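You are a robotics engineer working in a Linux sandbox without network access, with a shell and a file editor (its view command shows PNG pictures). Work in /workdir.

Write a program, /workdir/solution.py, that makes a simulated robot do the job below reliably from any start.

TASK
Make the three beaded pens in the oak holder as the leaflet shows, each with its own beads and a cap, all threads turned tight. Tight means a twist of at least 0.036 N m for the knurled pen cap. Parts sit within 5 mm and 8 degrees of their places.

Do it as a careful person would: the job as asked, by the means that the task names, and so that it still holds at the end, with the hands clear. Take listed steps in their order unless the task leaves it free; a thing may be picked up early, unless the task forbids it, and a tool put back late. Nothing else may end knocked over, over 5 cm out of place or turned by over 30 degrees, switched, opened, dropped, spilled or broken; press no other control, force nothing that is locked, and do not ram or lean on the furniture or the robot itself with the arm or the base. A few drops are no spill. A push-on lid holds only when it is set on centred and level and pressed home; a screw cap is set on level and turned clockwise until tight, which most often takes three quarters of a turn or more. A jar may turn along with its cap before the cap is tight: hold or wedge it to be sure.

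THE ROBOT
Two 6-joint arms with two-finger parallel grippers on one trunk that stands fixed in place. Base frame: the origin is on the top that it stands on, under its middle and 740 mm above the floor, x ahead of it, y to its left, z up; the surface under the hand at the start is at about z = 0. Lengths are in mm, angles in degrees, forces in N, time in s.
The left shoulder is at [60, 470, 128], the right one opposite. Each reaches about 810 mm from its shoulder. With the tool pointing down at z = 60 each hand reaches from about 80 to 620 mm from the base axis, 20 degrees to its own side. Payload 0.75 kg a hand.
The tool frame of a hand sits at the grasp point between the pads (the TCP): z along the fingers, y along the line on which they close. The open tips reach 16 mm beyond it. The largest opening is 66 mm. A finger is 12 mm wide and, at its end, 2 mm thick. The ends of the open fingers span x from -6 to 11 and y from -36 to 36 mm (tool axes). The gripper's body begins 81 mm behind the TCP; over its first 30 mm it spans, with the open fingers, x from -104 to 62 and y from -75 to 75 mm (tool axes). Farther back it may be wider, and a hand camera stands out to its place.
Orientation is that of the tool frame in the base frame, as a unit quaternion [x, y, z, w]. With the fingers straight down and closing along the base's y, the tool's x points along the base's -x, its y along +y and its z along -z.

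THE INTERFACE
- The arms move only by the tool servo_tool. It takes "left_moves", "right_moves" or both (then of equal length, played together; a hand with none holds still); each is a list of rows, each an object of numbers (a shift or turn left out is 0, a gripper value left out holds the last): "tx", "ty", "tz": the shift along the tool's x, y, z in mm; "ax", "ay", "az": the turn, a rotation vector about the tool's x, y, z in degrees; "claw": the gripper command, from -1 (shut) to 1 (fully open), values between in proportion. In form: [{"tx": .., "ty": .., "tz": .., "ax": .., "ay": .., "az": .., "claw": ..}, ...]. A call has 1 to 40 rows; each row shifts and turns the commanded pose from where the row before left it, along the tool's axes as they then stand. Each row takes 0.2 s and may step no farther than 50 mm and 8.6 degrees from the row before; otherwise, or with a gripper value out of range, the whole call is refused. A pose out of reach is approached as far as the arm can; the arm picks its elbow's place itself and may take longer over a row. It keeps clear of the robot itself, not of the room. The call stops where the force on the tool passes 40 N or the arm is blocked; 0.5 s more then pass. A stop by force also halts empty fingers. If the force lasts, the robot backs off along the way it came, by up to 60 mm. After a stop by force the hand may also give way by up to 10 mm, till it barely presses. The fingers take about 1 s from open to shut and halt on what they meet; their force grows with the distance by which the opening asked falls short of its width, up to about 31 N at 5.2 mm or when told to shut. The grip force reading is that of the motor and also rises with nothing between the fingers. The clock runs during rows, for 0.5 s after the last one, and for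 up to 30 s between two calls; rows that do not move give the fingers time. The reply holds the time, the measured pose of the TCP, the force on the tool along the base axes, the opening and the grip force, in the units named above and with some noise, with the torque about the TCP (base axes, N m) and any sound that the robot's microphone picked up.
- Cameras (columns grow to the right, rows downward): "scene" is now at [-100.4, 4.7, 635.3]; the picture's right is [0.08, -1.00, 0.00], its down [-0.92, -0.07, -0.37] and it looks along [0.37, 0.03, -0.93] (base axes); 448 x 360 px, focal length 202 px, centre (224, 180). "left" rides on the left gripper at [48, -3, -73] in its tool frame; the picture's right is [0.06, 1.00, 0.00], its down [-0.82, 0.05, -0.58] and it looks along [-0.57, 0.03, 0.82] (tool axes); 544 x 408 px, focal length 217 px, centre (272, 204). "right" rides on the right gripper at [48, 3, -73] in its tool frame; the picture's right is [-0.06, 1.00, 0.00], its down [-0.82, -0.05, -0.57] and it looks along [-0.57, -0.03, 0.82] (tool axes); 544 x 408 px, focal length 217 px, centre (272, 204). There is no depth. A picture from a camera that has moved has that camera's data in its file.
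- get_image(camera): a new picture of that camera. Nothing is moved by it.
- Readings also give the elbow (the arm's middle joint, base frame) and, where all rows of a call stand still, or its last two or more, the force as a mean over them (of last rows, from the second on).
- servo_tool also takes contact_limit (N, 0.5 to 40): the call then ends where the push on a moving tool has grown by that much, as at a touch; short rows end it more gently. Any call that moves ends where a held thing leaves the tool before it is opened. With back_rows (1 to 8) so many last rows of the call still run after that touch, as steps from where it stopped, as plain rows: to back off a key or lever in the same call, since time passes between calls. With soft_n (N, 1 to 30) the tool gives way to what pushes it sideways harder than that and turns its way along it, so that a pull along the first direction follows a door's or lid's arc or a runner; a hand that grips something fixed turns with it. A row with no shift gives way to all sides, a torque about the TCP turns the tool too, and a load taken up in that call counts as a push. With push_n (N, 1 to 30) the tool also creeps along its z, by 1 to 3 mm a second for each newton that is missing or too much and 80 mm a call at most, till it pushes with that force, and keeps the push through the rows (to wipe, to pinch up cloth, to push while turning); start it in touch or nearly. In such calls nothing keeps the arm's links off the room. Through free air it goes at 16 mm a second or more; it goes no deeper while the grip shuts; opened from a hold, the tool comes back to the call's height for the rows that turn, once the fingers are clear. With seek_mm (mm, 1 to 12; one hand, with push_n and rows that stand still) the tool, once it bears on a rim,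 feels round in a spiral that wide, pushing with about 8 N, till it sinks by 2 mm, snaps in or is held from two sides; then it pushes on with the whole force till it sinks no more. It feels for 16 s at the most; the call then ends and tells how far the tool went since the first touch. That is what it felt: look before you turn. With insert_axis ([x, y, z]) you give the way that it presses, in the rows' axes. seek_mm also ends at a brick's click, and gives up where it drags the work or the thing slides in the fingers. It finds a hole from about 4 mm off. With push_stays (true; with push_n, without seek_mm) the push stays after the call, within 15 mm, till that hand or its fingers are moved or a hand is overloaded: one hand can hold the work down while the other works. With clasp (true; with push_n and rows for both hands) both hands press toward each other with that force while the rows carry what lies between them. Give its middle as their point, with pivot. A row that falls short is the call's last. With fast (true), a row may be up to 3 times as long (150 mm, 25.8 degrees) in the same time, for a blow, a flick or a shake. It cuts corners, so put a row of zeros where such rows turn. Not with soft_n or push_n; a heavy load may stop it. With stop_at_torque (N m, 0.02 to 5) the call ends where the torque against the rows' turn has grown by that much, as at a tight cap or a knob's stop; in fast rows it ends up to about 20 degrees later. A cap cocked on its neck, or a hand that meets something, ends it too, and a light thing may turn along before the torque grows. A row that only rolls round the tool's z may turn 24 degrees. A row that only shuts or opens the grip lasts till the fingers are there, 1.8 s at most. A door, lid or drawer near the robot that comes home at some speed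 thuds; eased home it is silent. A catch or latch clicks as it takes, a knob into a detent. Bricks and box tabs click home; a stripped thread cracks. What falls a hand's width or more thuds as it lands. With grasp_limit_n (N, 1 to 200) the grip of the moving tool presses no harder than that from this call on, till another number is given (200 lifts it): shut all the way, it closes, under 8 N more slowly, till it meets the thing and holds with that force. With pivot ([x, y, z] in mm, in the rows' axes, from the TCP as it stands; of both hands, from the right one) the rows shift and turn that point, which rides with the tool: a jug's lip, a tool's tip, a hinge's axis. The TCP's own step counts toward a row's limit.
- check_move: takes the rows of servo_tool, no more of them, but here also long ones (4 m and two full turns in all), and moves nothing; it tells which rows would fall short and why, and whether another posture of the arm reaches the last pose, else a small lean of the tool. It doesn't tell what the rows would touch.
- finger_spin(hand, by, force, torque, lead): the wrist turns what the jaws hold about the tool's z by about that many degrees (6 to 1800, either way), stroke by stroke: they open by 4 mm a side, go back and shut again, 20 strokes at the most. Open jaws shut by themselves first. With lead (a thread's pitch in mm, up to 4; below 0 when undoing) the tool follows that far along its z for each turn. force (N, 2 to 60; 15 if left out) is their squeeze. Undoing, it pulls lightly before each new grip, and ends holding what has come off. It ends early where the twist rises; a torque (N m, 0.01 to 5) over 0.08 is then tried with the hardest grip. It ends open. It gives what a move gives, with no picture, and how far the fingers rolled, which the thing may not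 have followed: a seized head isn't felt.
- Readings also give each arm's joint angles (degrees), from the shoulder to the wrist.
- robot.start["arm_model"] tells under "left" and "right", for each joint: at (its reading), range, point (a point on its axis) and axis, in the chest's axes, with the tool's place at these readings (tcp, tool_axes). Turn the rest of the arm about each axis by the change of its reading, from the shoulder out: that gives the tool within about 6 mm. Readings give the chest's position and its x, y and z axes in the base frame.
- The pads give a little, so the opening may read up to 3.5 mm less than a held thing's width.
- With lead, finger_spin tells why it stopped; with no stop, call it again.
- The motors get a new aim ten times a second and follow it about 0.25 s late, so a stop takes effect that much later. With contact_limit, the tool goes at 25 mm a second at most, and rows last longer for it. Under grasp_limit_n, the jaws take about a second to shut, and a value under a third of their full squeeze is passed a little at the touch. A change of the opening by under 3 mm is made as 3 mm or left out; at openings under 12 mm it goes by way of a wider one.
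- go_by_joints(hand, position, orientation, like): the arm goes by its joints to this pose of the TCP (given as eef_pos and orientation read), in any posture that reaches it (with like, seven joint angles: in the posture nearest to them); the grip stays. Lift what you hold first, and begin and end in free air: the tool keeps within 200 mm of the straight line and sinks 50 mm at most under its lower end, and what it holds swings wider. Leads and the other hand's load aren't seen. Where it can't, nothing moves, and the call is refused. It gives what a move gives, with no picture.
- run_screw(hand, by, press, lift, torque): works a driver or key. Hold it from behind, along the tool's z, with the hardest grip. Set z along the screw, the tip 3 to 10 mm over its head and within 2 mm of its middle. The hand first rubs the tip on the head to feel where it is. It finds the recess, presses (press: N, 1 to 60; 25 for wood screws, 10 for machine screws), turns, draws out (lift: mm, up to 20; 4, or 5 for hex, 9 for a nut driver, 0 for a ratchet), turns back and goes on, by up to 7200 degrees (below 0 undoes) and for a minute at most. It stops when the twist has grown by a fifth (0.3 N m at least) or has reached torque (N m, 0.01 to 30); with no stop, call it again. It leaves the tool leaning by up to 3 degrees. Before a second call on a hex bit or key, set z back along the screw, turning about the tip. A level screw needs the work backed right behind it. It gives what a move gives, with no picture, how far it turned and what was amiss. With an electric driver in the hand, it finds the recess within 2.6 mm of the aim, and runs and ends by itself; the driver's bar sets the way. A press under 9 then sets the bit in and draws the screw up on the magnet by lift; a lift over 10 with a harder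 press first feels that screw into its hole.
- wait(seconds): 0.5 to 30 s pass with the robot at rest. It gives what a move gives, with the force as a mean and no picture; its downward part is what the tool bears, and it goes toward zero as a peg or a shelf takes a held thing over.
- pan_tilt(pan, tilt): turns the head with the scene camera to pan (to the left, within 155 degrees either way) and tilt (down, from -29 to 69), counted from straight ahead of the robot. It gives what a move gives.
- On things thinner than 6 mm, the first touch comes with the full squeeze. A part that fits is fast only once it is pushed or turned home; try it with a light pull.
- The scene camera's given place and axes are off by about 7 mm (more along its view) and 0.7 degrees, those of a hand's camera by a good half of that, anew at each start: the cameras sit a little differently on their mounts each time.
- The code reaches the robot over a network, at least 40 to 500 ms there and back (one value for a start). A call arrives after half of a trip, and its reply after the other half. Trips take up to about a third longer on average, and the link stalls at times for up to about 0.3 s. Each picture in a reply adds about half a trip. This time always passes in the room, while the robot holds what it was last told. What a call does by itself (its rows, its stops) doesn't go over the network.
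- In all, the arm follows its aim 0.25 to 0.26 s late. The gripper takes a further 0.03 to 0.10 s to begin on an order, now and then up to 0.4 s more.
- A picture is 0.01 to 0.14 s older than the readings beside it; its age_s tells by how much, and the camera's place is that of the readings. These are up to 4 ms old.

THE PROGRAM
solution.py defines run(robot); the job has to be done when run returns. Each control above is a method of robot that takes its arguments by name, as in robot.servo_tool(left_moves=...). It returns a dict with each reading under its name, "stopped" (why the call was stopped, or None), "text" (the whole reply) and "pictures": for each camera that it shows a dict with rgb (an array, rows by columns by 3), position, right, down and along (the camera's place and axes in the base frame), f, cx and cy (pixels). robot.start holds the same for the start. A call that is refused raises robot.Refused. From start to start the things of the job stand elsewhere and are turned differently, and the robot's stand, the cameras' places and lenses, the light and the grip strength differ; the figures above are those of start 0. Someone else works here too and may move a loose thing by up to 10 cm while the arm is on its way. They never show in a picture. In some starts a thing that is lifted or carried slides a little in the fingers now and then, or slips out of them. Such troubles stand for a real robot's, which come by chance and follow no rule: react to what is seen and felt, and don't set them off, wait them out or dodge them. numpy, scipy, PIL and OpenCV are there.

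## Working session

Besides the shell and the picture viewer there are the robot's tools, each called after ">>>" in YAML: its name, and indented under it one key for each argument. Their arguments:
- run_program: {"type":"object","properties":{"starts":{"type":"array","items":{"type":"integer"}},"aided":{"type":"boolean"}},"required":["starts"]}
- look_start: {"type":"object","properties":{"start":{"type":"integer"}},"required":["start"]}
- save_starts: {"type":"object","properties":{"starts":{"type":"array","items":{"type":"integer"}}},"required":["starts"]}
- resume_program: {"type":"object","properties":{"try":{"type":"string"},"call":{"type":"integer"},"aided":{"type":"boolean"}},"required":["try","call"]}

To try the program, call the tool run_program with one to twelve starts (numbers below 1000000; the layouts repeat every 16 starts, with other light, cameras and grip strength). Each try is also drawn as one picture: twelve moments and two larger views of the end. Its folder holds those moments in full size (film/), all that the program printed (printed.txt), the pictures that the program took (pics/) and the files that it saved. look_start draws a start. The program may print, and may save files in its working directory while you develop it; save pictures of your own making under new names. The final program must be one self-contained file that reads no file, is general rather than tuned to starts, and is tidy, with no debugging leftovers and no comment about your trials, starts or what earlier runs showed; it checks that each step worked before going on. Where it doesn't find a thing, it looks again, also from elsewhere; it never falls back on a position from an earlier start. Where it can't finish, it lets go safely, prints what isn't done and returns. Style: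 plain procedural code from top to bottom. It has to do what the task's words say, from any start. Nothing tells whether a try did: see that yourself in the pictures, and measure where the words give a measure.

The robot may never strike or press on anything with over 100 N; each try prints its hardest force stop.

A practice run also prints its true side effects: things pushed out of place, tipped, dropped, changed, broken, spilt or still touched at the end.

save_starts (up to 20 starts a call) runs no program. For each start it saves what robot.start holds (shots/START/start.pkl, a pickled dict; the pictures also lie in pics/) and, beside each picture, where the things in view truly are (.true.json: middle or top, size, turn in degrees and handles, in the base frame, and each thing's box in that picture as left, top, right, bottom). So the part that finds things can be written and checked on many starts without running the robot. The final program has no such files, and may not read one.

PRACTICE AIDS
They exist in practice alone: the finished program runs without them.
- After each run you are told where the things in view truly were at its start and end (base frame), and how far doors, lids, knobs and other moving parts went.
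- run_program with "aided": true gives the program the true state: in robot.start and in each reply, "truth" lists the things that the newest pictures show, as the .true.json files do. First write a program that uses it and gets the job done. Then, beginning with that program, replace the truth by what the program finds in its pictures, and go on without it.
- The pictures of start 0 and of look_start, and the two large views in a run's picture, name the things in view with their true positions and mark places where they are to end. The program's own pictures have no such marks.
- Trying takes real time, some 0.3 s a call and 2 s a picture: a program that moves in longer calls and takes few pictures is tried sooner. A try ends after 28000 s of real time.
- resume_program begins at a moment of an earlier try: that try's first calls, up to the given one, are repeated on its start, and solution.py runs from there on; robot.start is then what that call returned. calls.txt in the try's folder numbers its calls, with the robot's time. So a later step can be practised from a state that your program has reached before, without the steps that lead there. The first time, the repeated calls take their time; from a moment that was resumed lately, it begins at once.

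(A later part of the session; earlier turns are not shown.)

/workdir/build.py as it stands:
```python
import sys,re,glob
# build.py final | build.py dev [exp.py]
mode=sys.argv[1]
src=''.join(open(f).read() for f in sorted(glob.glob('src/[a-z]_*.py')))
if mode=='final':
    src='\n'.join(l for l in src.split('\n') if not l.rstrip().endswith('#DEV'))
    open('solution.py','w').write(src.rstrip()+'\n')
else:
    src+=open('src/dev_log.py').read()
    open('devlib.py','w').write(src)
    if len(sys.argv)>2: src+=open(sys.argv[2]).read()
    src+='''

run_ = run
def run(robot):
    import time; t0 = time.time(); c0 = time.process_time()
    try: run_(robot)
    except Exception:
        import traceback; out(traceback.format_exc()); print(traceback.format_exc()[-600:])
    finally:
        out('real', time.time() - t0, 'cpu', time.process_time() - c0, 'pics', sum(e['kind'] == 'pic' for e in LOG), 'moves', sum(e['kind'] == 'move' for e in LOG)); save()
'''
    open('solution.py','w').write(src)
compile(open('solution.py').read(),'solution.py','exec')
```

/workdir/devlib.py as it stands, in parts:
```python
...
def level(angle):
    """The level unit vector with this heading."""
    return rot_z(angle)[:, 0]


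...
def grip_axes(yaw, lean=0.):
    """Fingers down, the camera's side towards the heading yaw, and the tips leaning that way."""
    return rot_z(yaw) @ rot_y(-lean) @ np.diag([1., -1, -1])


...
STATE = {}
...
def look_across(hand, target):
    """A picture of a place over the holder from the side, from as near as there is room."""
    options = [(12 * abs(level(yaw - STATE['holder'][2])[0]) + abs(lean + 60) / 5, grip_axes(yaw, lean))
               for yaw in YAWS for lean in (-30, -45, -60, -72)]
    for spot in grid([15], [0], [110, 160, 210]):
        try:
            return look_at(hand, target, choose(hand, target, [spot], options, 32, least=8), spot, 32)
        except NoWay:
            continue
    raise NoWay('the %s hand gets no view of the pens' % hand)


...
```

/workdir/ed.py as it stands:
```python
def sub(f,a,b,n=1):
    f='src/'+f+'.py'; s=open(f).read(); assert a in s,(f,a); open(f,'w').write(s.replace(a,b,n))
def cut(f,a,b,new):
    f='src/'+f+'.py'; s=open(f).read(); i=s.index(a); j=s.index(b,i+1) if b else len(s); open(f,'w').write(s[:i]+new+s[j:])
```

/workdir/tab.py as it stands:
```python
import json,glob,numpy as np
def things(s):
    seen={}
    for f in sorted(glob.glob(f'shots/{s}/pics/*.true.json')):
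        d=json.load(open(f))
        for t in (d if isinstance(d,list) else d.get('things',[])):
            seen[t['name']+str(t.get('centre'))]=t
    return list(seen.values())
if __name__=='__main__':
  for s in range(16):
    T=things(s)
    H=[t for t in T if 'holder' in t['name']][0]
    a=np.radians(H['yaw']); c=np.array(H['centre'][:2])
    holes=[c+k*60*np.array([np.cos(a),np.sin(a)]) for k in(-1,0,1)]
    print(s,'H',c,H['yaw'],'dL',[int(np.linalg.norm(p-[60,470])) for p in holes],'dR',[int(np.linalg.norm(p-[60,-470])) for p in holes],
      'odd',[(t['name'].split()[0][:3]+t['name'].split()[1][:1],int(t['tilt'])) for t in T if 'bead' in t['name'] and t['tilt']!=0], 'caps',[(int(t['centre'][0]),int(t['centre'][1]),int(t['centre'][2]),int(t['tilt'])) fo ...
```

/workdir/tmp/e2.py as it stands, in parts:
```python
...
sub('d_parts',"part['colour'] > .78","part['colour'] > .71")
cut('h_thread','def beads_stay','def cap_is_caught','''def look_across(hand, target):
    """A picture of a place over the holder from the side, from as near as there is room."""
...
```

```bash
cd /workdir; python - <<'E'
from ed import *
sub('h_thread',"""    options = [(12 * abs(level(yaw - STATE['holder'][2])[0]) + abs(lean + 60) / 5, grip_axes(yaw, lean))
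               for yaw in YAWS for lean in (-30, -45, -60, -72)]
""","""    along = {yaw: abs(level(yaw - STATE['holder'][2])[0]) for yaw in YAWS}
    options = [(12 * along[yaw] + abs(lean + 60) / 5, grip_axes(yaw, lean)) for yaw in YAWS for lean in (-30, -45, -60, -72) if along[yaw] < .92]
""")
E
python build.py dev exp.py; SHOW=tight,TROUBLE,STOP,drift python mock.py 12 15 | cut -c1-100; rm -rf tmp/src_035; cp -r src tmp/src_035
```

```text
All three pens are beaded, and their caps are tight.
12 time 1239 {'pink': 4, 'teal': 4, 'purple': 4}
no red part was found
TROUBLE in put_on no red part was found
no orange part was found
TROUBLE in put_on no orange part was found
All three pens are beaded, and their caps are tight.
15 time 1144 {'pink': 4, 'teal': 4, 'purple': 4}
```

>>> run_program:
  starts: [18,26,27,30,25,22,21,24,29,31,20,19]
  aided: true

```text
start 18: the program ran to its end; ended at 1532 s after 745 calls; force stops 0; side effects: none; picture: runs/035_start18/film.png
truly, at the start (base frame, mm): oak pen holder middle [271.0, -31.0, 23.0], turned 177.0 degrees; pink pen blank middle [417.0, 193.0, 82.0], turned -88.0 degrees; purple round bead middle [343.0, -153.0, 8.0], turned 42.0 degrees; white cube bead middle [454.0, -275.0, 16.0], turned -60.0 degrees; orange faceted bead middle [253.0, -262.0, 16.0], turned 1.0 degrees; teal pen blank middle [413.0, 313.0, 82.0], turned -88.0 degrees; yellow cube bead middle [206.0, -182.0, 8.0], turned 177.0 degrees; red faceted bead middle [159.0, -359.0, 8.0], turned 107.0 degrees; black round bead middle [449.0, -180.0, 16.0], turned -155.0 degrees; purple pen blank middle [415.0, 253.0, 82.0], turned -88.0 degrees; green faceted bead middle [219.0, -235.0, 16.0], turned -164.0 degrees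; pink round bead middle [321.0, -328.0, 16.0], turned -54.0 degrees; blue cube bead middle [392.0, -224.0, 16.0], turned -49.0 degrees; knurled pen cap middle [128.0, 278.0, 8.0], turned 3.0 degrees; brown round bead middle [345.0, -252.0, 16.0], turned -90.0 degrees; bead board middle [345.0, -280.0, 7.0], turned -90.0 degrees
truly, at the end (base frame, mm): oak pen holder middle [271.0, -31.0, 23.0], turned 177.0 degrees; pink pen blank middle [330.0, -33.0, 74.0], turned 106.0 degrees; white cube bead middle [329.0, -34.0, 114.0], turned 100.0 degrees; orange faceted bead middle [381.0, -59.0, 8.0], turned 147.0 degrees; teal pen blank middle [271.0, -31.0, 74.0], turned -13.0 degrees; yellow cube bead middle [270.0, -31.0, 98.0], turned 138.0 degrees; red faceted bead middle [271.0, -31.0, 114.0], turned 19.0 degrees; black round bead middle [449.0, -181.0, 16.0], turned -155.0 degrees; purple pen blank middle [211.0, -29.0, 74.0], turned -78.0 degrees; green faceted bead middle [211.0, -29.0, 98.0], turned -60.0 degrees; pink round bead middle [211.0, -29.0, 114.0], turned 67.0 degrees; blue cube bead middle [392.0, -225.0, 16.0], turned -49.0 degrees; knurled pen cap middle [254.0, 242.0, 16.0], turned 16.0 degrees; knurled pen cap middle [258.0, 178.0, 16.0], turned -34.0 degrees; yellow tie-dyed t-shirt middle [306.0, 521.0, 34.0], its own corners (two of the hem, then the upper outer ends) [[386.0, 529.0, 2.0], [314.0, 518.0, 1.0], [257.0, 619.0, 1.0], [361.0, 445.0, 1.0]], the middle of its top edge [218.0, 545.0, 8.0], 20% lying open; brown round bead middle [275.0, -308.0, 16.0], turned -90.0 degrees
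the left hand has no way to [395. 529.  12.]
the left hand has no way to [258. 521.  12.]
the left hand has no way to [326. 511.  12.]
no orange part was found
the left hand has no way to [258. 512.  12.]
the left hand has no way to [339. 518.  12.]
the left hand has no way to [395. 528.  12.]
the left hand has no way to [309. 478.  12.]
no orange part was found
the left hand has no way to [260. 510.  12.]
the left hand has no way to [326. 515.  12.]
the left hand has no way to [319. 476.  12.]
the left hand has no way to [399. 529.  12.]
no orange part was found
the left hand has no way to [252. 520.  12.]
the left hand has no way to [339. 519.  12.]
the left hand has no way to [311. 479.  12.]
no orange part was found
the left hand has no way to [395. 529.  12.]
the left hand has no way to [258. 524.  12.]
the left hand has no way to [334. 515.  12.]
no orange part was found
Stopped: six tries have failed. Not done: orange bead onto the pink pen; black bead onto the teal pen; blue bead onto the purple pen; cap tight on the pink pen; cap tight on the teal pen; cap tight on the purple pen.

start 26: the program ran to its end; ended at 2346 s after 1107 calls; force stops 0; side effects: none; picture: runs/035_start26/film.png
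truly, at the start (base frame, mm): oak pen holder middle [258.0, 94.0, 23.0], turned -139.0 degrees; pink pen blank middle [374.0, 295.0, 82.0], turned -90.0 degrees; purple round bead middle [295.0, -207.0, 16.0], turned -90.0 degrees; white cube bead middle [420.0, -192.0, 16.0], turned 130.0 degrees; orange faceted bead middle [169.0, -219.0, 16.0], turned 136.0 degrees; teal pen blank middle [375.0, 415.0, 82.0], turned -90.0 degrees; yellow cube bead middle [267.0, -267.0, 16.0], turned 103.0 degrees; red faceted bead middle [79.0, -264.0, 8.0], turned -159.0 degrees; black round bead middle [270.0, -113.0, 16.0], turned 163.0 degrees; purple pen blank middle [375.0, 355.0, 82.0], turned -90.0 degrees; green faceted bead middle [187.0, -123.0, 16.0], turned 106.0 degrees; pink round bead middle [358.0, -300.0, 8.0], turned -138.0 degrees; blue cube bead middle [401.0, -146.0, 16.0], turned 29.0 degrees; knurled pen cap middle [215.0, 435.0, 16.0], turned -147.0 degrees; brown round bead middle [295.0, -152.0, 16.0], turned -90.0 degrees; brown round bead middle [365.0, -207.0, 16.0], turned -90.0 degrees
truly, at the end (base frame, mm): oak pen holder middle [259.0, 94.0, 23.0], turned -138.0 degrees; pink pen blank middle [304.0, 134.0, 74.0], turned -104.0 degrees; purple round bead middle [304.0, 134.0, 98.0], turned 23.0 degrees; white cube bead middle [304.0, 134.0, 114.0], turned -150.0 degrees; orange faceted bead middle [304.0, 134.0, 130.0], turned 29.0 degrees; teal pen blank middle [259.0, 94.0, 74.0], turned 140.0 degrees; yellow cube bead middle [259.0, 94.0, 98.0], turned -69.0 degrees; red faceted bead middle [259.0, 95.0, 114.0], turned -11.0 degrees; black round bead middle [259.0, 95.0, 130.0], turned -64.0 degrees; purple pen blank middle [215.0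, 53.0, 74.0], turned -175.0 degrees; green faceted bead middle [215.0, 52.0, 98.0], turned -29.0 degrees; pink round bead middle [215.0, 52.0, 114.0], turned -160.0 degrees; blue cube bead middle [215.0, 52.0, 130.0], turned 171.0 degrees; knurled pen cap middle [215.0, 52.0, 146.0], turned -107.0 degrees; knurled pen cap middle [304.0, 134.0, 146.0], turned -106.0 degrees; pen blank board middle [315.0, 355.0, 23.0], turned -90.0 degrees
the right arm was stopped: stopped in row 20 (right hand): the held thing left the tool; the commanded pose is now the measured one
All three pens are beaded, and their caps are tight.

start 27: the program ran to its end; ended at 2497 s after 1150 calls; force stops 0; side effects: none; picture: runs/035_start27/film.png
truly, at the start (base frame, mm): oak pen holder middle [300.0, 75.0, 23.0], turned -58.0 degrees; pink pen blank middle [405.0, 270.0, 82.0], turned -90.0 degrees; purple round bead middle [470.0, -203.0, 16.0], turned 73.0 degrees; white cube bead middle [442.0, -138.0, 16.0], turned 52.0 degrees; teal pen blank middle [405.0, 390.0, 82.0], turned -90.0 degrees; yellow cube bead middle [432.0, -61.0, 8.0], turned -86.0 degrees; black round bead middle [305.0, -98.0, 16.0], turned 1.0 degrees; purple pen blank middle [405.0, 330.0, 82.0], turned -90.0 degrees; green faceted bead middle [244.0, -260.0, 16.0], turned -155.0 degrees; pink round bead middle [328.0, -316.0, 8.0], turned 127.0 degrees; knurled pen cap middle [284.0, 266.0, 16.0], turned -121.0 degrees; knurled pen cap middle [238.0, 301.0, 16.0], turned 92.0 degrees; brown round bead middle [345.0, -152.0, 16.0], turned -90.0 degrees; bead board middle [345.0, -180.0, 7.0], turned -90.0 degrees; brown round bead middle [275.0, -207.0, 16.0], turned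 -90.0 degrees; brown round bead middle [415.0, -207.0, 16.0], turned -90.0 degrees
truly, at the end (base frame, mm): oak pen holder middle [301.0, 77.0, 23.0], turned -58.0 degrees; pink pen blank middle [269.0, 128.0, 74.0], turned -152.0 degrees; purple round bead middle [269.0, 128.0, 98.0], turned 107.0 degrees; white cube bead middle [270.0, 128.0, 114.0], turned 117.0 degrees; orange faceted bead middle [269.0, 128.0, 130.0], turned 25.0 degrees; yellow cube bead middle [301.0, 77.0, 98.0], turned 95.0 degrees; red faceted bead middle [301.0, 77.0, 114.0], turned -57.0 degrees; black round bead middle [301.0, 77.0, 130.0], turned 60.0 degrees; purple pen blank middle [332.0, 25.0, 74.0], turned -104.0 degrees; green faceted bead middle [331.0, 25.0, 98.0], turned -10.0 degrees; pink round bead middle [331.0, 24.0, 114.0], turned 144.0 degrees; blue cube bead middle [331.0, 24.0, 130.0], turned 85.0 degrees; knurled pen cap middle [269.0, 128.0, 146.0], turned -91.0 degrees; knurled pen cap middle [331.0, 23.0, 146.0], turned -161.0 degrees; knurled pen cap middle [301.0, 77.0, 146.0], turned -68.0 degrees; pen blank board middle [344.0, 330.0, 23.0], turned -90.0 degrees
the left hand does not hold a cap part
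All three pens are beaded, and their caps are tight.

start 30: the program ran to its end; ended at 2838 s after 1509 calls; force stops 0; side effects: none; picture: runs/035_start30/film.png
truly, at the start (base frame, mm): oak pen holder middle [261.0, 51.0, 23.0], turned -45.0 degrees; pink pen blank middle [416.0, 243.0, 82.0], turned -86.0 degrees; purple round bead middle [470.0, -288.0, 16.0], turned -143.0 degrees; white cube bead middle [442.0, -193.0, 16.0], turned -126.0 degrees; orange faceted bead middle [275.0, -147.0, 16.0], turned -90.0 degrees; teal pen blank middle [407.0, 362.0, 82.0], turned -86.0 degrees; red faceted bead middle [151.0, -290.0, 8.0], turned -80.0 degrees; black round bead middle [376.0, -151.0, 16.0], turned 44.0 degrees; purple pen blank middle [411.0, 302.0, 82.0], turned -86.0 degrees; green faceted bead middle [169.0, -337.0, 8.0], turned 35.0 degrees; pink round bead middle [368.0, -286.0, 16.0], turned 60.0 degrees; blue cube bead middle [307.0, -245.0, 16.0], turned 26.0 degrees; knurled pen cap middle [247.0, 287.0, 16.0], turned -180.0 degrees; knurled pen cap middle [231.0, 204.0, 16.0], turned 35.0 degrees; knurled pen cap middle [279.0, 384.0, 16.0], turned -169.0 degrees; brown round bead middle [345.0, -202.0, 16.0], turned -90.0 degrees
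truly, at the end (base frame, mm): oak pen holder middle [261.0, 53.0, 23.0], turned -46.0 degrees; pink pen blank middle [219.0, 95.0, 74.0], turned -98.0 degrees; purple round bead middle [218.0, 95.0, 98.0], turned -3.0 degrees; white cube bead middle [218.0, 95.0, 114.0], turned -4.0 degrees; orange faceted bead middle [218.0, 94.0, 130.0], turned -102.0 degrees; yellow cube bead middle [263.0, 52.0, 98.0], turned 126.0 degrees; red faceted bead middle [263.0, 52.0, 114.0], turned 94.0 degrees; black round bead middle [263.0, 52.0, 130.0], turned 16.0 degrees; purple pen blank middle [303.0, 9.0, 74.0], turned -147.0 degrees; green faceted bead middle [303.0, 8.0, 98.0], turned 175.0 degrees; pink round bead middle [304.0, 8.0, 114.0], turned -17.0 degrees; blue cube bead middle [304.0, 7.0, 130.0], turned -117.0 degrees; knurled pen cap middle [263.0, 52.0, 146.0], turned -24.0 degrees; knurled pen cap middle [303.0, 7.0, 146.0], turned -125.0 degrees; yellow tie-dyed t-shirt middle [306.0, 571.0, 34.0], its own corners (two of the hem, then the upper outer ends) [[385.0, 579.0, 2.0], [314.0, 568.0, 1.0], [257.0, 669.0, 1.0], [360.0, 495.0, 1.0]], the middle of its top edge [218.0, 595.0, 8.0], 20% lying open; pen blank board middle [350.0, 298.0, 23.0], turned -86.0 degrees
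the purple part does not go onto the rod
the purple part does not go onto the rod
the left hand has no way to [306.   5.  57.]
the left hand has no way to [374. 575.  12.]
the left hand has no way to [350. 554.  12.]
no purple part was found
All three pens are beaded, and their caps are tight.

start 25: the program ran to its end; ended at 2483 s after 1188 calls; force stops 0; side effects: none; picture: runs/035_start25/film.png
truly, at the start (base frame, mm): oak pen holder middle [283.0, -85.0, 23.0], turned 26.0 degrees; pink pen blank middle [405.0, 120.0, 82.0], turned -90.0 degrees; purple round bead middle [343.0, -436.0, 16.0], turned -73.0 degrees; white cube bead middle [379.0, -392.0, 16.0], turned 64.0 degrees; teal pen blank middle [405.0, 240.0, 82.0], turned -90.0 degrees; yellow cube bead middle [312.0, -294.0, 16.0], turned 175.0 degrees; black round bead middle [469.0, -425.0, 16.0], turned 80.0 degrees; purple pen blank middle [405.0, 180.0, 82.0], turned -90.0 degrees; pink round bead middle [471.0, -233.0, 16.0], turned -32.0 degrees; blue cube bead middle [499.0, -368.0, 8.0], turned -101.0 degrees; knurled pen cap middle [242.0, 192.0, 16.0], turned -18.0 degrees; knurled pen cap middle [243.0, 131.0, 16.0], turned -39.0 degrees; brown round bead middle [415.0, -357.0, 16.0], turned -90.0 degrees; brown round bead middle [345.0, -302.0, 16.0], turned -90.0 degrees; bead board middle [345.0, -330.0, 7.0], turned -90.0 degrees; pen blank board middle [345.0, 180.0, 23.0], turned -90.0 degrees
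truly, at the end (base frame, mm): oak pen holder middle [282.0, -85.0, 23.0], turned 26.0 degrees; pink pen blank middle [229.0, -111.0, 74.0], turned 157.0 degrees; purple round bead middle [230.0, -111.0, 98.0], turned 30.0 degrees; white cube bead middle [230.0, -111.0, 114.0], turned 64.0 degrees; orange faceted bead middle [231.0, -111.0, 130.0], turned 91.0 degrees; teal pen blank middle [283.0, -86.0, 74.0], turned -138.0 degrees; yellow cube bead middle [284.0, -86.0, 98.0], turned 111.0 degrees; red faceted bead middle [284.0, -86.0, 114.0], turned 174.0 degrees; black round bead middle [284.0, -85.0, 130.0], turned 110.0 degrees; purple pen blank middle [336.0, -59.0, 74.0], turned 146.0 degrees; green faceted bead middle [335.0, -59.0, 98.0], turned 7.0 degrees; pink round bead middle [335.0, -59.0, 114.0], turned -18.0 degrees; blue cube bead middle [335.0, -59.0, 130.0], turned -79.0 degrees; knurled pen cap middle [231.0, -111.0, 146.0], turned 10.0 degrees; knurled pen cap middle [336.0, -59.0, 146.0], turned 81.0 degrees; knurled pen cap middle [284.0, -86.0, 146.0], turned -160.0 degrees
the right arm was stopped: out of reach
the left hand has no way to [255. 452.  12.]
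the left hand has no way to [375. 458.  12.]
the right arm was stopped: out of reach
the left hand has no way to [371. 455.  12.]
All three pens are beaded, and their caps are tight.

start 22: the program ran to its end; ended at 2014 s after 1058 calls; force stops 0; side effects: none; picture: runs/035_start22/film.png
truly, at the start (base frame, mm): oak pen holder middle [370.0, -7.0, 23.0], turned 61.0 degrees; pink pen blank middle [405.0, 170.0, 82.0], turned -90.0 degrees; purple round bead middle [431.0, -232.0, 16.0], turned -55.0 degrees; white cube bead middle [302.0, -212.0, 16.0], turned 147.0 degrees; orange faceted bead middle [172.0, -268.0, 8.0], turned -25.0 degrees; teal pen blank middle [405.0, 290.0, 82.0], turned -90.0 degrees; red faceted bead middle [194.0, -384.0, 9.0], turned -85.0 degrees; black round bead middle [464.0, -270.0, 16.0], turned 28.0 degrees; purple pen blank middle [405.0, 230.0, 82.0], turned -90.0 degrees; pink round bead middle [454.0, -325.0, 16.0], turned -174.0 degrees; blue cube bead middle [385.0, -151.0, 8.0], turned -34.0 degrees; knurled pen cap middle [246.0, 306.0, 16.0], turned 118.0 degrees; knurled pen cap middle [211.0, 348.0, 8.0], turned 74.0 degrees; brown round bead middle [345.0, -252.0, 16.0], turned -90.0 degrees; bead board middle [345.0, -280.0, 7.0], turned -90.0 degrees; brown round bead middle [415.0, -307.0, 16.0], turned -90.0 degrees
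truly, at the end (base frame, mm): oak pen holder middle [370.0, -7.0, 23.0], turned 62.0 degrees; pink pen blank middle [341.0, -58.0, 74.0], turned 87.0 degrees; teal pen blank middle [371.0, -7.0, 74.0], turned -80.0 degrees; yellow cube bead middle [371.0, -7.0, 98.0], turned -171.0 degrees; red faceted bead middle [372.0, -7.0, 114.0], turned 177.0 degrees; black round bead middle [371.0, -7.0, 130.0], turned -43.0 degrees; purple pen blank middle [400.0, 46.0, 74.0], turned 92.0 degrees; green faceted bead middle [400.0, 45.0, 98.0], turned 113.0 degrees; pink round bead middle [400.0, 45.0, 114.0], turned -169.0 degrees; blue cube bead middle [400.0, 45.0, 130.0], turned 143.0 degrees; knurled pen cap middle [372.0, -7.0, 146.0], turned -84.0 degrees; knurled pen cap middle [401.0, 45.0, 146.0], turned 72.0 degrees; yellow tie-dyed t-shirt middle [306.0, 521.0, 34.0], its own corners (two of the hem, then the upper outer ends) [[386.0, 529.0, 2.0], [314.0, 518.0, 1.0], [257.0, 619.0, 1.0], [361.0, 445.0, 1.0]], the middle of its top edge [218.0, 545.0, 8.0], 20% lying open; brown round bead middle [274.0, -317.0, 16.0], turned -89.0 degrees; brown round bead middle [414.0, -314.0, 16.0], turned -89.0 degrees; bead board middle [343.0, -288.0, 7.0], turned -89.0 degrees
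the right hand has no way to [ 193. -382.    8.]
the right hand has no way to [ 193. -382.    8.]
All three pens are beaded, and their caps are tight.

start 21: the program ran to its end; ended at 1202 s after 639 calls; force stops 0; side effects: none; picture: runs/035_start21/film.png
truly, at the start (base frame, mm): oak pen holder middle [333.0, -11.0, 23.0], turned -41.0 degrees; pink pen blank middle [423.0, 175.0, 82.0], turned -91.0 degrees; purple round bead middle [397.0, -200.0, 16.0], turned -137.0 degrees; white cube bead middle [303.0, -215.0, 16.0], turned -114.0 degrees; teal pen blank middle [425.0, 295.0, 82.0], turned -91.0 degrees; yellow cube bead middle [483.0, -247.0, 8.0], turned 152.0 degrees; red faceted bead middle [201.0, -434.0, 8.0], turned 83.0 degrees; black round bead middle [380.0, -295.0, 16.0], turned -123.0 degrees; purple pen blank middle [424.0, 235.0, 82.0], turned -91.0 degrees; green faceted bead middle [122.0, -348.0, 8.0], turned -100.0 degrees; pink round bead middle [261.0, -132.0, 8.0], turned -12.0 degrees; blue cube bead middle [469.0, -306.0, 16.0], turned 167.0 degrees; knurled pen cap middle [269.0, 157.0, 16.0], turned -144.0 degrees; knurled pen cap middle [244.0, 265.0, 16.0], turned -156.0 degrees; brown round bead middle [345.0, -253.0, 16.0], turned -90.0 degrees; brown round bead middle [415.0, -308.0, 16.0], turned -90.0 degrees
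truly, at the end (base frame, mm): oak pen holder middle [333.0, -11.0, 23.0], turned -41.0 degrees; pink pen blank middle [287.0, 28.0, 74.0], turned 83.0 degrees; white cube bead middle [288.0, 28.0, 114.0], turned 119.0 degrees; orange faceted bead middle [238.0, -366.0, 16.0], turned 80.0 degrees; teal pen blank middle [333.0, -11.0, 74.0], turned -107.0 degrees; yellow cube bead middle [333.0, -12.0, 98.0], turned -180.0 degrees; red faceted bead middle [195.0, -517.0, 8.0], turned 85.0 degrees; black round bead middle [378.0, -296.0, 16.0], turned -123.0 degrees; purple pen blank middle [378.0, -50.0, 74.0], turned 97.0 degrees; green faceted bead middle [379.0, -50.0, 98.0], turned 130.0 degrees; pink round bead middle [261.0, -132.0, 8.0], turned -12.0 degrees; knurled pen cap middle [207.0, 269.0, 8.0], turned -32.0 degrees; knurled pen cap middle [244.0, 265.0, 16.0], turned -155.0 degrees; yellow tie-dyed t-shirt middle [306.0, 521.0, 34.0], its own corners (two of the hem, then the upper outer ends) [[386.0, 529.0, 2.0], [314.0, 518.0, 1.0], [257.0, 619.0, 1.0], [361.0, 445.0, 1.0]], the middle of its top edge [218.0, 545.0, 8.0], 20% lying open; brown round bead middle [273.0, -308.0, 16.0], turned -90.0 degrees; brown round bead middle [413.0, -308.0, 16.0], turned -90.0 degrees
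the left hand has no way to [242. 511.  12.]
the left hand has no way to [358. 521.  12.]
no red part was found
the right hand has no way to [ 196. -514.   12.]
the left hand has no way to [241. 510.  12.]
the left hand has no way to [354. 522.  12.]
no red part was found
the right hand has no way to [ 196. -515.   12.]
the left hand has no way to [350. 528.  12.]
the left hand has no way to [239. 506.  12.]
the left hand has no way to [259. 585.  12.]
no red part was found
the right hand has no way to [ 195. -515.   12.]
the left hand has no way to [322. 500.  12.]
the left hand has no way to [241. 511.  12.]
the left hand has no way to [350. 521.  12.]
the left hand has no way to [259. 540.  12.]
no red part was found
the right hand has no way to [ 195. -514.   12.]
the left hand has no way to [358. 531.  12.]
the left hand has no way to [241. 511.  12.]
the left hand has no way to [259. 540.  12.]
no red part was found
the right hand has no way to [ 198. -514.   12.]
the left hand has no way to [241. 511.  12.]
the left hand has no way to [355. 526.  12.]
no red part was found
Stopped: six tries have failed. Not done: red bead onto the teal pen; pink bead onto the purple pen; orange bead onto the pink pen; black bead onto the teal pen; blue bead onto the purple pen; cap tight on the pink pen; cap tight on the teal pen; cap tight on the purple pen.

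start 24: the program ran to its end; ended at 1344 s after 728 calls; force stops 0; side effects: none; picture: runs/035_start24/film.png
truly, at the start (base frame, mm): oak pen holder middle [283.0, 47.0, 23.0], turned -174.0 degrees; pink pen blank middle [408.0, 272.0, 82.0], turned -93.0 degrees; purple round bead middle [374.0, -353.0, 9.0], turned -143.0 degrees; white cube bead middle [390.0, -254.0, 16.0], turned -7.0 degrees; teal pen blank middle [415.0, 392.0, 82.0], turned -93.0 degrees; yellow cube bead middle [306.0, -176.0, 16.0], turned 166.0 degrees; black round bead middle [458.0, -147.0, 16.0], turned -2.0 degrees; purple pen blank middle [412.0, 332.0, 82.0], turned -93.0 degrees; pink round bead middle [416.0, -110.0, 16.0], turned -131.0 degrees; blue cube bead middle [322.0, -312.0, 8.0], turned -90.0 degrees; knurled pen cap middle [263.0, 260.0, 16.0], turned 10.0 degrees; brown round bead middle [345.0, -152.0, 16.0], turned -90.0 degrees; brown round bead middle [275.0, -207.0, 16.0], turned -90.0 degrees; bead board middle [345.0, -180.0, 7.0], turned -90.0 degrees; brown round bead middle [415.0, -207.0, 16.0], turned -90.0 degrees; pen blank board middle [352.0, 336.0, 23.0], turned -93.0 degrees
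truly, at the end (base frame, mm): oak pen holder middle [283.0, 47.0, 23.0], turned -174.0 degrees; pink pen blank middle [342.0, 54.0, 74.0], turned 22.0 degrees; purple round bead middle [342.0, 54.0, 98.0], turned 73.0 degrees; white cube bead middle [343.0, 54.0, 114.0], turned 20.0 degrees; teal pen blank middle [283.0, 47.0, 74.0], turned 63.0 degrees; yellow cube bead middle [282.0, 48.0, 98.0], turned 99.0 degrees; red faceted bead middle [371.0, -245.0, 17.0], turned 100.0 degrees; black round bead middle [458.0, -147.0, 16.0], turned -2.0 degrees; purple pen blank middle [223.0, 41.0, 74.0], turned -153.0 degrees; green faceted bead middle [223.0, 40.0, 98.0], turned 29.0 degrees; pink round bead middle [416.0, -110.0, 16.0], turned -131.0 degrees; blue cube bead middle [322.0, -312.0, 8.0], turned -90.0 degrees; knurled pen cap middle [208.0, 396.0, 8.0], turned 19.0 degrees; knurled pen cap middle [141.0, 352.0, 8.0], turned 98.0 degrees; knurled pen cap middle [263.0, 260.0, 16.0], turned 10.0 degrees; pen blank board middle [352.0, 336.0, 23.0], turned -93.0 degrees
the right hand does not hold a faceted part
the right hand does not hold a faceted part
no red part was found
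the right hand does not hold a faceted part
the right hand does not hold a faceted part
the right hand does not hold a faceted part
Stopped: six tries have failed. Not done: red bead onto the teal pen; pink bead onto the purple pen; orange bead onto the pink pen; black bead onto the teal pen; blue bead onto the purple pen; cap tight on the pink pen; cap tight on the teal pen; cap tight on the purple pen.

start 29: the program ran to its end; ended at 2391 s after 1209 calls; force stops 0; side effects: none; picture: runs/035_start29/film.png
truly, at the start (base frame, mm): oak pen holder middle [383.0, 60.0, 23.0], turned -36.0 degrees; pink pen blank middle [405.0, 220.0, 82.0], turned -90.0 degrees; purple round bead middle [448.0, -83.0, 9.0], turned 19.0 degrees; teal pen blank middle [405.0, 340.0, 82.0], turned -90.0 degrees; yellow cube bead middle [338.0, -107.0, 8.0], turned -7.0 degrees; black round bead middle [364.0, -262.0, 16.0], turned -118.0 degrees; purple pen blank middle [405.0, 280.0, 82.0], turned -90.0 degrees; green faceted bead middle [235.0, -360.0, 8.0], turned -153.0 degrees; pink round bead middle [397.0, -375.0, 8.0], turned -81.0 degrees; knurled pen cap middle [220.0, 204.0, 16.0], turned 123.0 degrees; knurled pen cap middle [250.0, 290.0, 16.0], turned -71.0 degrees; brown round bead middle [345.0, -203.0, 16.0], turned -90.0 degrees; bead board middle [345.0, -230.0, 7.0], turned -90.0 degrees; brown round bead middle [275.0, -258.0, 16.0], turned -90.0 degrees; pen blank board middle [345.0, 280.0, 23.0], turned -90.0 degrees; beaded pen leaflet middle [612.0, 28.0, 133.0], turned -87.0 degrees
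truly, at the end (base frame, mm): oak pen holder middle [384.0, 62.0, 23.0], turned -37.0 degrees; pink pen blank middle [336.0, 97.0, 74.0], turned -120.0 degrees; purple round bead middle [337.0, 97.0, 98.0], turned -32.0 degrees; white cube bead middle [338.0, 96.0, 114.0], turned 177.0 degrees; orange faceted bead middle [338.0, 96.0, 130.0], turned 24.0 degrees; yellow cube bead middle [384.0, 61.0, 98.0], turned 151.0 degrees; red faceted bead middle [384.0, 60.0, 114.0], turned -153.0 degrees; black round bead middle [384.0, 60.0, 130.0], turned -123.0 degrees; green faceted bead middle [433.0, 25.0, 98.0], turned -156.0 degrees; pink round bead middle [433.0, 25.0, 114.0], turned 123.0 degrees; blue cube bead middle [432.0, 25.0, 130.0], turned 105.0 degrees; knurled pen cap middle [433.0, 25.0, 146.0], turned -93.0 degrees; knurled pen cap middle [384.0, 60.0, 146.0], turned -73.0 degrees; yellow tie-dyed t-shirt middle [306.0, 571.0, 34.0], its own corners (two of the hem, then the upper outer ends) [[386.0, 579.0, 2.0], [314.0, 568.0, 1.0], [257.0, 669.0, 1.0], [361.0, 495.0, 1.0]], the middle of its top edge [218.0, 595.0, 8.0], 20% lying open; pen blank board middle [344.0, 280.0, 23.0], turned -90.0 degrees; brown round bead middle [276.0, -257.0, 16.0], turned -90.0 degrees
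the left arm was stopped: stopped in row 16 (left hand): the held thing left the tool; the commanded pose is now the measured one
All three pens are beaded, and their caps are tight.

start 31: the program ran to its end; ended at 2743 s after 1437 calls; force stops 0; side effects: none; picture: runs/035_start31/film.png
truly, at the start (base frame, mm): oak pen holder middle [403.0, 31.0, 23.0], turned -10.0 degrees; pink pen blank middle [405.0, 270.0, 82.0], turned -90.0 degrees; purple round bead middle [310.0, -225.0, 16.0], turned -57.0 degrees; white cube bead middle [470.0, -187.0, 16.0], turned -129.0 degrees; orange faceted bead middle [192.0, -139.0, 9.0], turned 103.0 degrees; teal pen blank middle [405.0, 390.0, 82.0], turned -90.0 degrees; red faceted bead middle [159.0, -328.0, 8.0], turned -36.0 degrees; black round bead middle [506.0, -93.0, 8.0], turned 80.0 degrees; purple pen blank middle [405.0, 330.0, 82.0], turned -90.0 degrees; green faceted bead middle [274.0, -323.0, 8.0], turned -35.0 degrees; pink round bead middle [258.0, -76.0, 16.0], turned 179.0 degrees; blue cube bead middle [307.0, -83.0, 16.0], turned -109.0 degrees; knurled pen cap middle [230.0, 375.0, 16.0], turned -52.0 degrees; knurled pen cap middle [259.0, 423.0, 16.0], turned 116.0 degrees; brown round bead middle [345.0, -152.0, 16.0], turned -90.0 degrees; brown round bead middle [275.0, -207.0, 16.0], turned -90.0 degrees
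truly, at the end (base frame, mm): oak pen holder middle [403.0, 32.0, 23.0], turned -10.0 degrees; pink pen blank middle [344.0, 41.0, 74.0], turned -82.0 degrees; purple round bead middle [344.0, 40.0, 98.0], turned 18.0 degrees; white cube bead middle [344.0, 40.0, 114.0], turned 166.0 degrees; orange faceted bead middle [344.0, 39.0, 130.0], turned -98.0 degrees; teal pen blank middle [402.0, 33.0, 74.0], turned -58.0 degrees; yellow cube bead middle [401.0, 33.0, 98.0], turned -158.0 degrees; red faceted bead middle [401.0, 33.0, 114.0], turned 132.0 degrees; black round bead middle [401.0, 33.0, 130.0], turned 151.0 degrees; purple pen blank middle [461.0, 22.0, 74.0], turned 81.0 degrees; green faceted bead middle [461.0, 23.0, 98.0], turned -145.0 degrees; pink round bead middle [461.0, 23.0, 114.0], turned 57.0 degrees; blue cube bead middle [460.0, 23.0, 130.0], turned 87.0 degrees; knurled pen cap middle [460.0, 23.0, 146.0], turned -30.0 degrees; knurled pen cap middle [344.0, 40.0, 146.0], turned -167.0 degrees; pen blank board middle [344.0, 330.0, 23.0], turned -90.0 degrees
the left hand has no way to [106. 376.  12.]
no black part was found
the left arm was stopped: stopped in row 20 (left hand): the held thing left the tool; the commanded pose is now the measured one
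the right hand does not get to its place
All three pens are beaded, and their caps are tight.

start 20: the program ran to its end; ended at 3057 s after 1391 calls; force stops 0; side effects: none; picture: runs/035_start20/film.png
truly, at the start (base frame, mm): oak pen holder middle [380.0, 20.0, 23.0], turned 155.0 degrees; pink pen blank middle [422.0, 208.0, 82.0], turned -88.0 degrees; purple round bead middle [407.0, -222.0, 16.0], turned -78.0 degrees; white cube bead middle [451.0, -255.0, 16.0], turned 59.0 degrees; orange faceted bead middle [233.0, -278.0, 16.0], turned 1.0 degrees; teal pen blank middle [418.0, 328.0, 82.0], turned -88.0 degrees; yellow cube bead middle [456.0, -174.0, 16.0], turned -64.0 degrees; red faceted bead middle [221.0, -184.0, 16.0], turned -34.0 degrees; black round bead middle [505.0, -141.0, 8.0], turned 76.0 degrees; purple pen blank middle [420.0, 268.0, 82.0], turned -88.0 degrees; pink round bead middle [315.0, -314.0, 16.0], turned 46.0 degrees; knurled pen cap middle [255.0, 305.0, 16.0], turned 176.0 degrees; brown round bead middle [345.0, -203.0, 16.0], turned -90.0 degrees; bead board middle [345.0, -230.0, 7.0], turned -90.0 degrees; brown round bead middle [415.0, -258.0, 16.0], turned -90.0 degrees; brown round bead middle [275.0, -258.0, 16.0], turned -90.0 degrees
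truly, at the end (base frame, mm): oak pen holder middle [379.0, 19.0, 23.0], turned 155.0 degrees; pink pen blank middle [433.0, -6.0, 74.0], turned 158.0 degrees; purple round bead middle [433.0, -6.0, 98.0], turned 16.0 degrees; white cube bead middle [433.0, -7.0, 114.0], turned 131.0 degrees; orange faceted bead middle [433.0, -7.0, 130.0], turned -155.0 degrees; teal pen blank middle [378.0, 19.0, 74.0], turned 14.0 degrees; yellow cube bead middle [378.0, 20.0, 98.0], turned -87.0 degrees; red faceted bead middle [378.0, 20.0, 114.0], turned 52.0 degrees; black round bead middle [378.0, 20.0, 130.0], turned 66.0 degrees; purple pen blank middle [324.0, 45.0, 74.0], turned -166.0 degrees; green faceted bead middle [324.0, 45.0, 98.0], turned -174.0 degrees; pink round bead middle [324.0, 44.0, 114.0], turned 103.0 degrees; blue cube bead middle [324.0, 44.0, 130.0], turned 99.0 degrees; knurled pen cap middle [378.0, 20.0, 146.0], turned 13.0 degrees; knurled pen cap middle [324.0, 44.0, 146.0], turned -174.0 degrees; yellow tie-dyed t-shirt middle [306.0, 571.0, 34.0], its own corners (two of the hem, then the upper outer ends) [[386.0, 579.0, 2.0], [314.0, 568.0, 1.0], [257.0, 669.0, 1.0], [361.0, 495.0, 1.0]], the middle of its top edge [218.0, 595.0, 8.0], 20% lying open
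no green part was found
the right hand does not get to its place
the right hand does not get to its place
the right hand does not get to its place
All three pens are beaded, and their caps are tight.

start 19: the program ran to its end; ended at 2830 s after 1537 calls; force stops 0; side effects: none; picture: runs/035_start19/film.png
truly, at the start (base frame, mm): oak pen holder middle [321.0, 45.0, 23.0], turned 169.0 degrees; pink pen blank middle [360.0, 243.0, 82.0], turned -84.0 degrees; purple round bead middle [242.0, -133.0, 16.0], turned -162.0 degrees; white cube bead middle [248.0, -314.0, 16.0], turned 16.0 degrees; teal pen blank middle [347.0, 362.0, 82.0], turned -84.0 degrees; yellow cube bead middle [411.0, -264.0, 16.0], turned 22.0 degrees; black round bead middle [377.0, -121.0, 16.0], turned -15.0 degrees; purple pen blank middle [354.0, 303.0, 82.0], turned -84.0 degrees; pink round bead middle [296.0, -349.0, 8.0], turned 165.0 degrees; blue cube bead middle [392.0, -208.0, 16.0], turned 12.0 degrees; brown round bead middle [279.0, -184.0, 16.0], turned -84.0 degrees; brown round bead middle [355.0, -231.0, 16.0], turned -84.0 degrees; bead board middle [282.0, -211.0, 7.0], turned -84.0 degrees; beaded pen leaflet middle [570.0, 25.0, 133.0], turned -90.0 degrees; pen blank board middle [294.0, 296.0, 23.0], turned -84.0 degrees
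truly, at the end (base frame, mm): oak pen holder middle [320.0, 47.0, 23.0], turned 169.0 degrees; purple pen blank middle [261.0, 59.0, 74.0], turned 110.0 degrees; green faceted bead middle [261.0, 59.0, 98.0], turned -42.0 degrees; pink round bead middle [261.0, 59.0, 114.0], turned 10.0 degrees; blue cube bead middle [261.0, 58.0, 130.0], turned 42.0 degrees; knurled pen cap middle [261.0, 58.0, 146.0], turned -56.0 degrees; yellow tie-dyed t-shirt middle [256.0, 571.0, 34.0], its own corners (two of the hem, then the upper outer ends) [[335.0, 579.0, 2.0], [264.0, 568.0, 1.0], [207.0, 669.0, 1.0], [310.0, 495.0, 1.0]], the middle of its top edge [168.0, 595.0, 8.0], 20% lying open; pen blank board middle [294.0, 296.0, 23.0], turned -84.0 degrees; brown round bead middle [354.0, -232.0, 16.0], turned -84.0 degrees; bead board middle [282.0, -211.0, 7.0], turned -84.0 degrees; brown round bead middle [279.0, -184.0, 16.0], turned -84.0 degrees
the left hand does not get to its place
the cap part does not go onto the rod
the left arm was stopped: out of reach
the left hand has no way to [350. 508.  12.]
the left hand does not hold a cap part
the left hand has no way to [351. 508.  12.]
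the left hand has no way to [384.  10.  57.]
All three pens are beaded, and their caps are tight.
```

```bash
cd /workdir; ls; wc -l src/*.py; ls runs | tail -15
```

```text
an1.py
an2.py
an3.py
an4.py
an5.py
an6.py
build.py
crop.py
d.py
dev.py
devlib.py
ed.py
exp.py
exp2.py
exp_full.py
exp_head.py
kin.py
lib0.py
lib1.py
mock.py
mont.py
out.txt
pics
runs
shots
solution.py
src
start0
t1.py
t10.py
t11.py
t12.py
t13.py
t14.py
t15.py
t16.py
t17.py
t18.py
t19.py
t2.py
t20.py
t21.py
t22.py
t23.py
t24.py
t25.py
t26.py
t27.py
t28.py
t29.py
t3.py
t4.py
t5.py
t6.py
t7.py
t8.py
t9.py
tab.py
tmp
v.py
vis0.py
  279 src/a_arm.py
  120 src/b_room.py
  373 src/c_see.py
  177 src/d_parts.py
   43 src/dev_log.py
  133 src/e_survey.py
  190 src/f_pick.py
  103 src/g_pens.py
  134 src/h_thread.py
  127 src/i_caps.py
   52 src/j_run.py
 1731 total
033_start8
033_start9
034_start9
035_start18
035_start19
035_start20
035_start21
035_start22
035_start24
035_start25
035_start26
035_start27
035_start29
035_start30
035_start31
```

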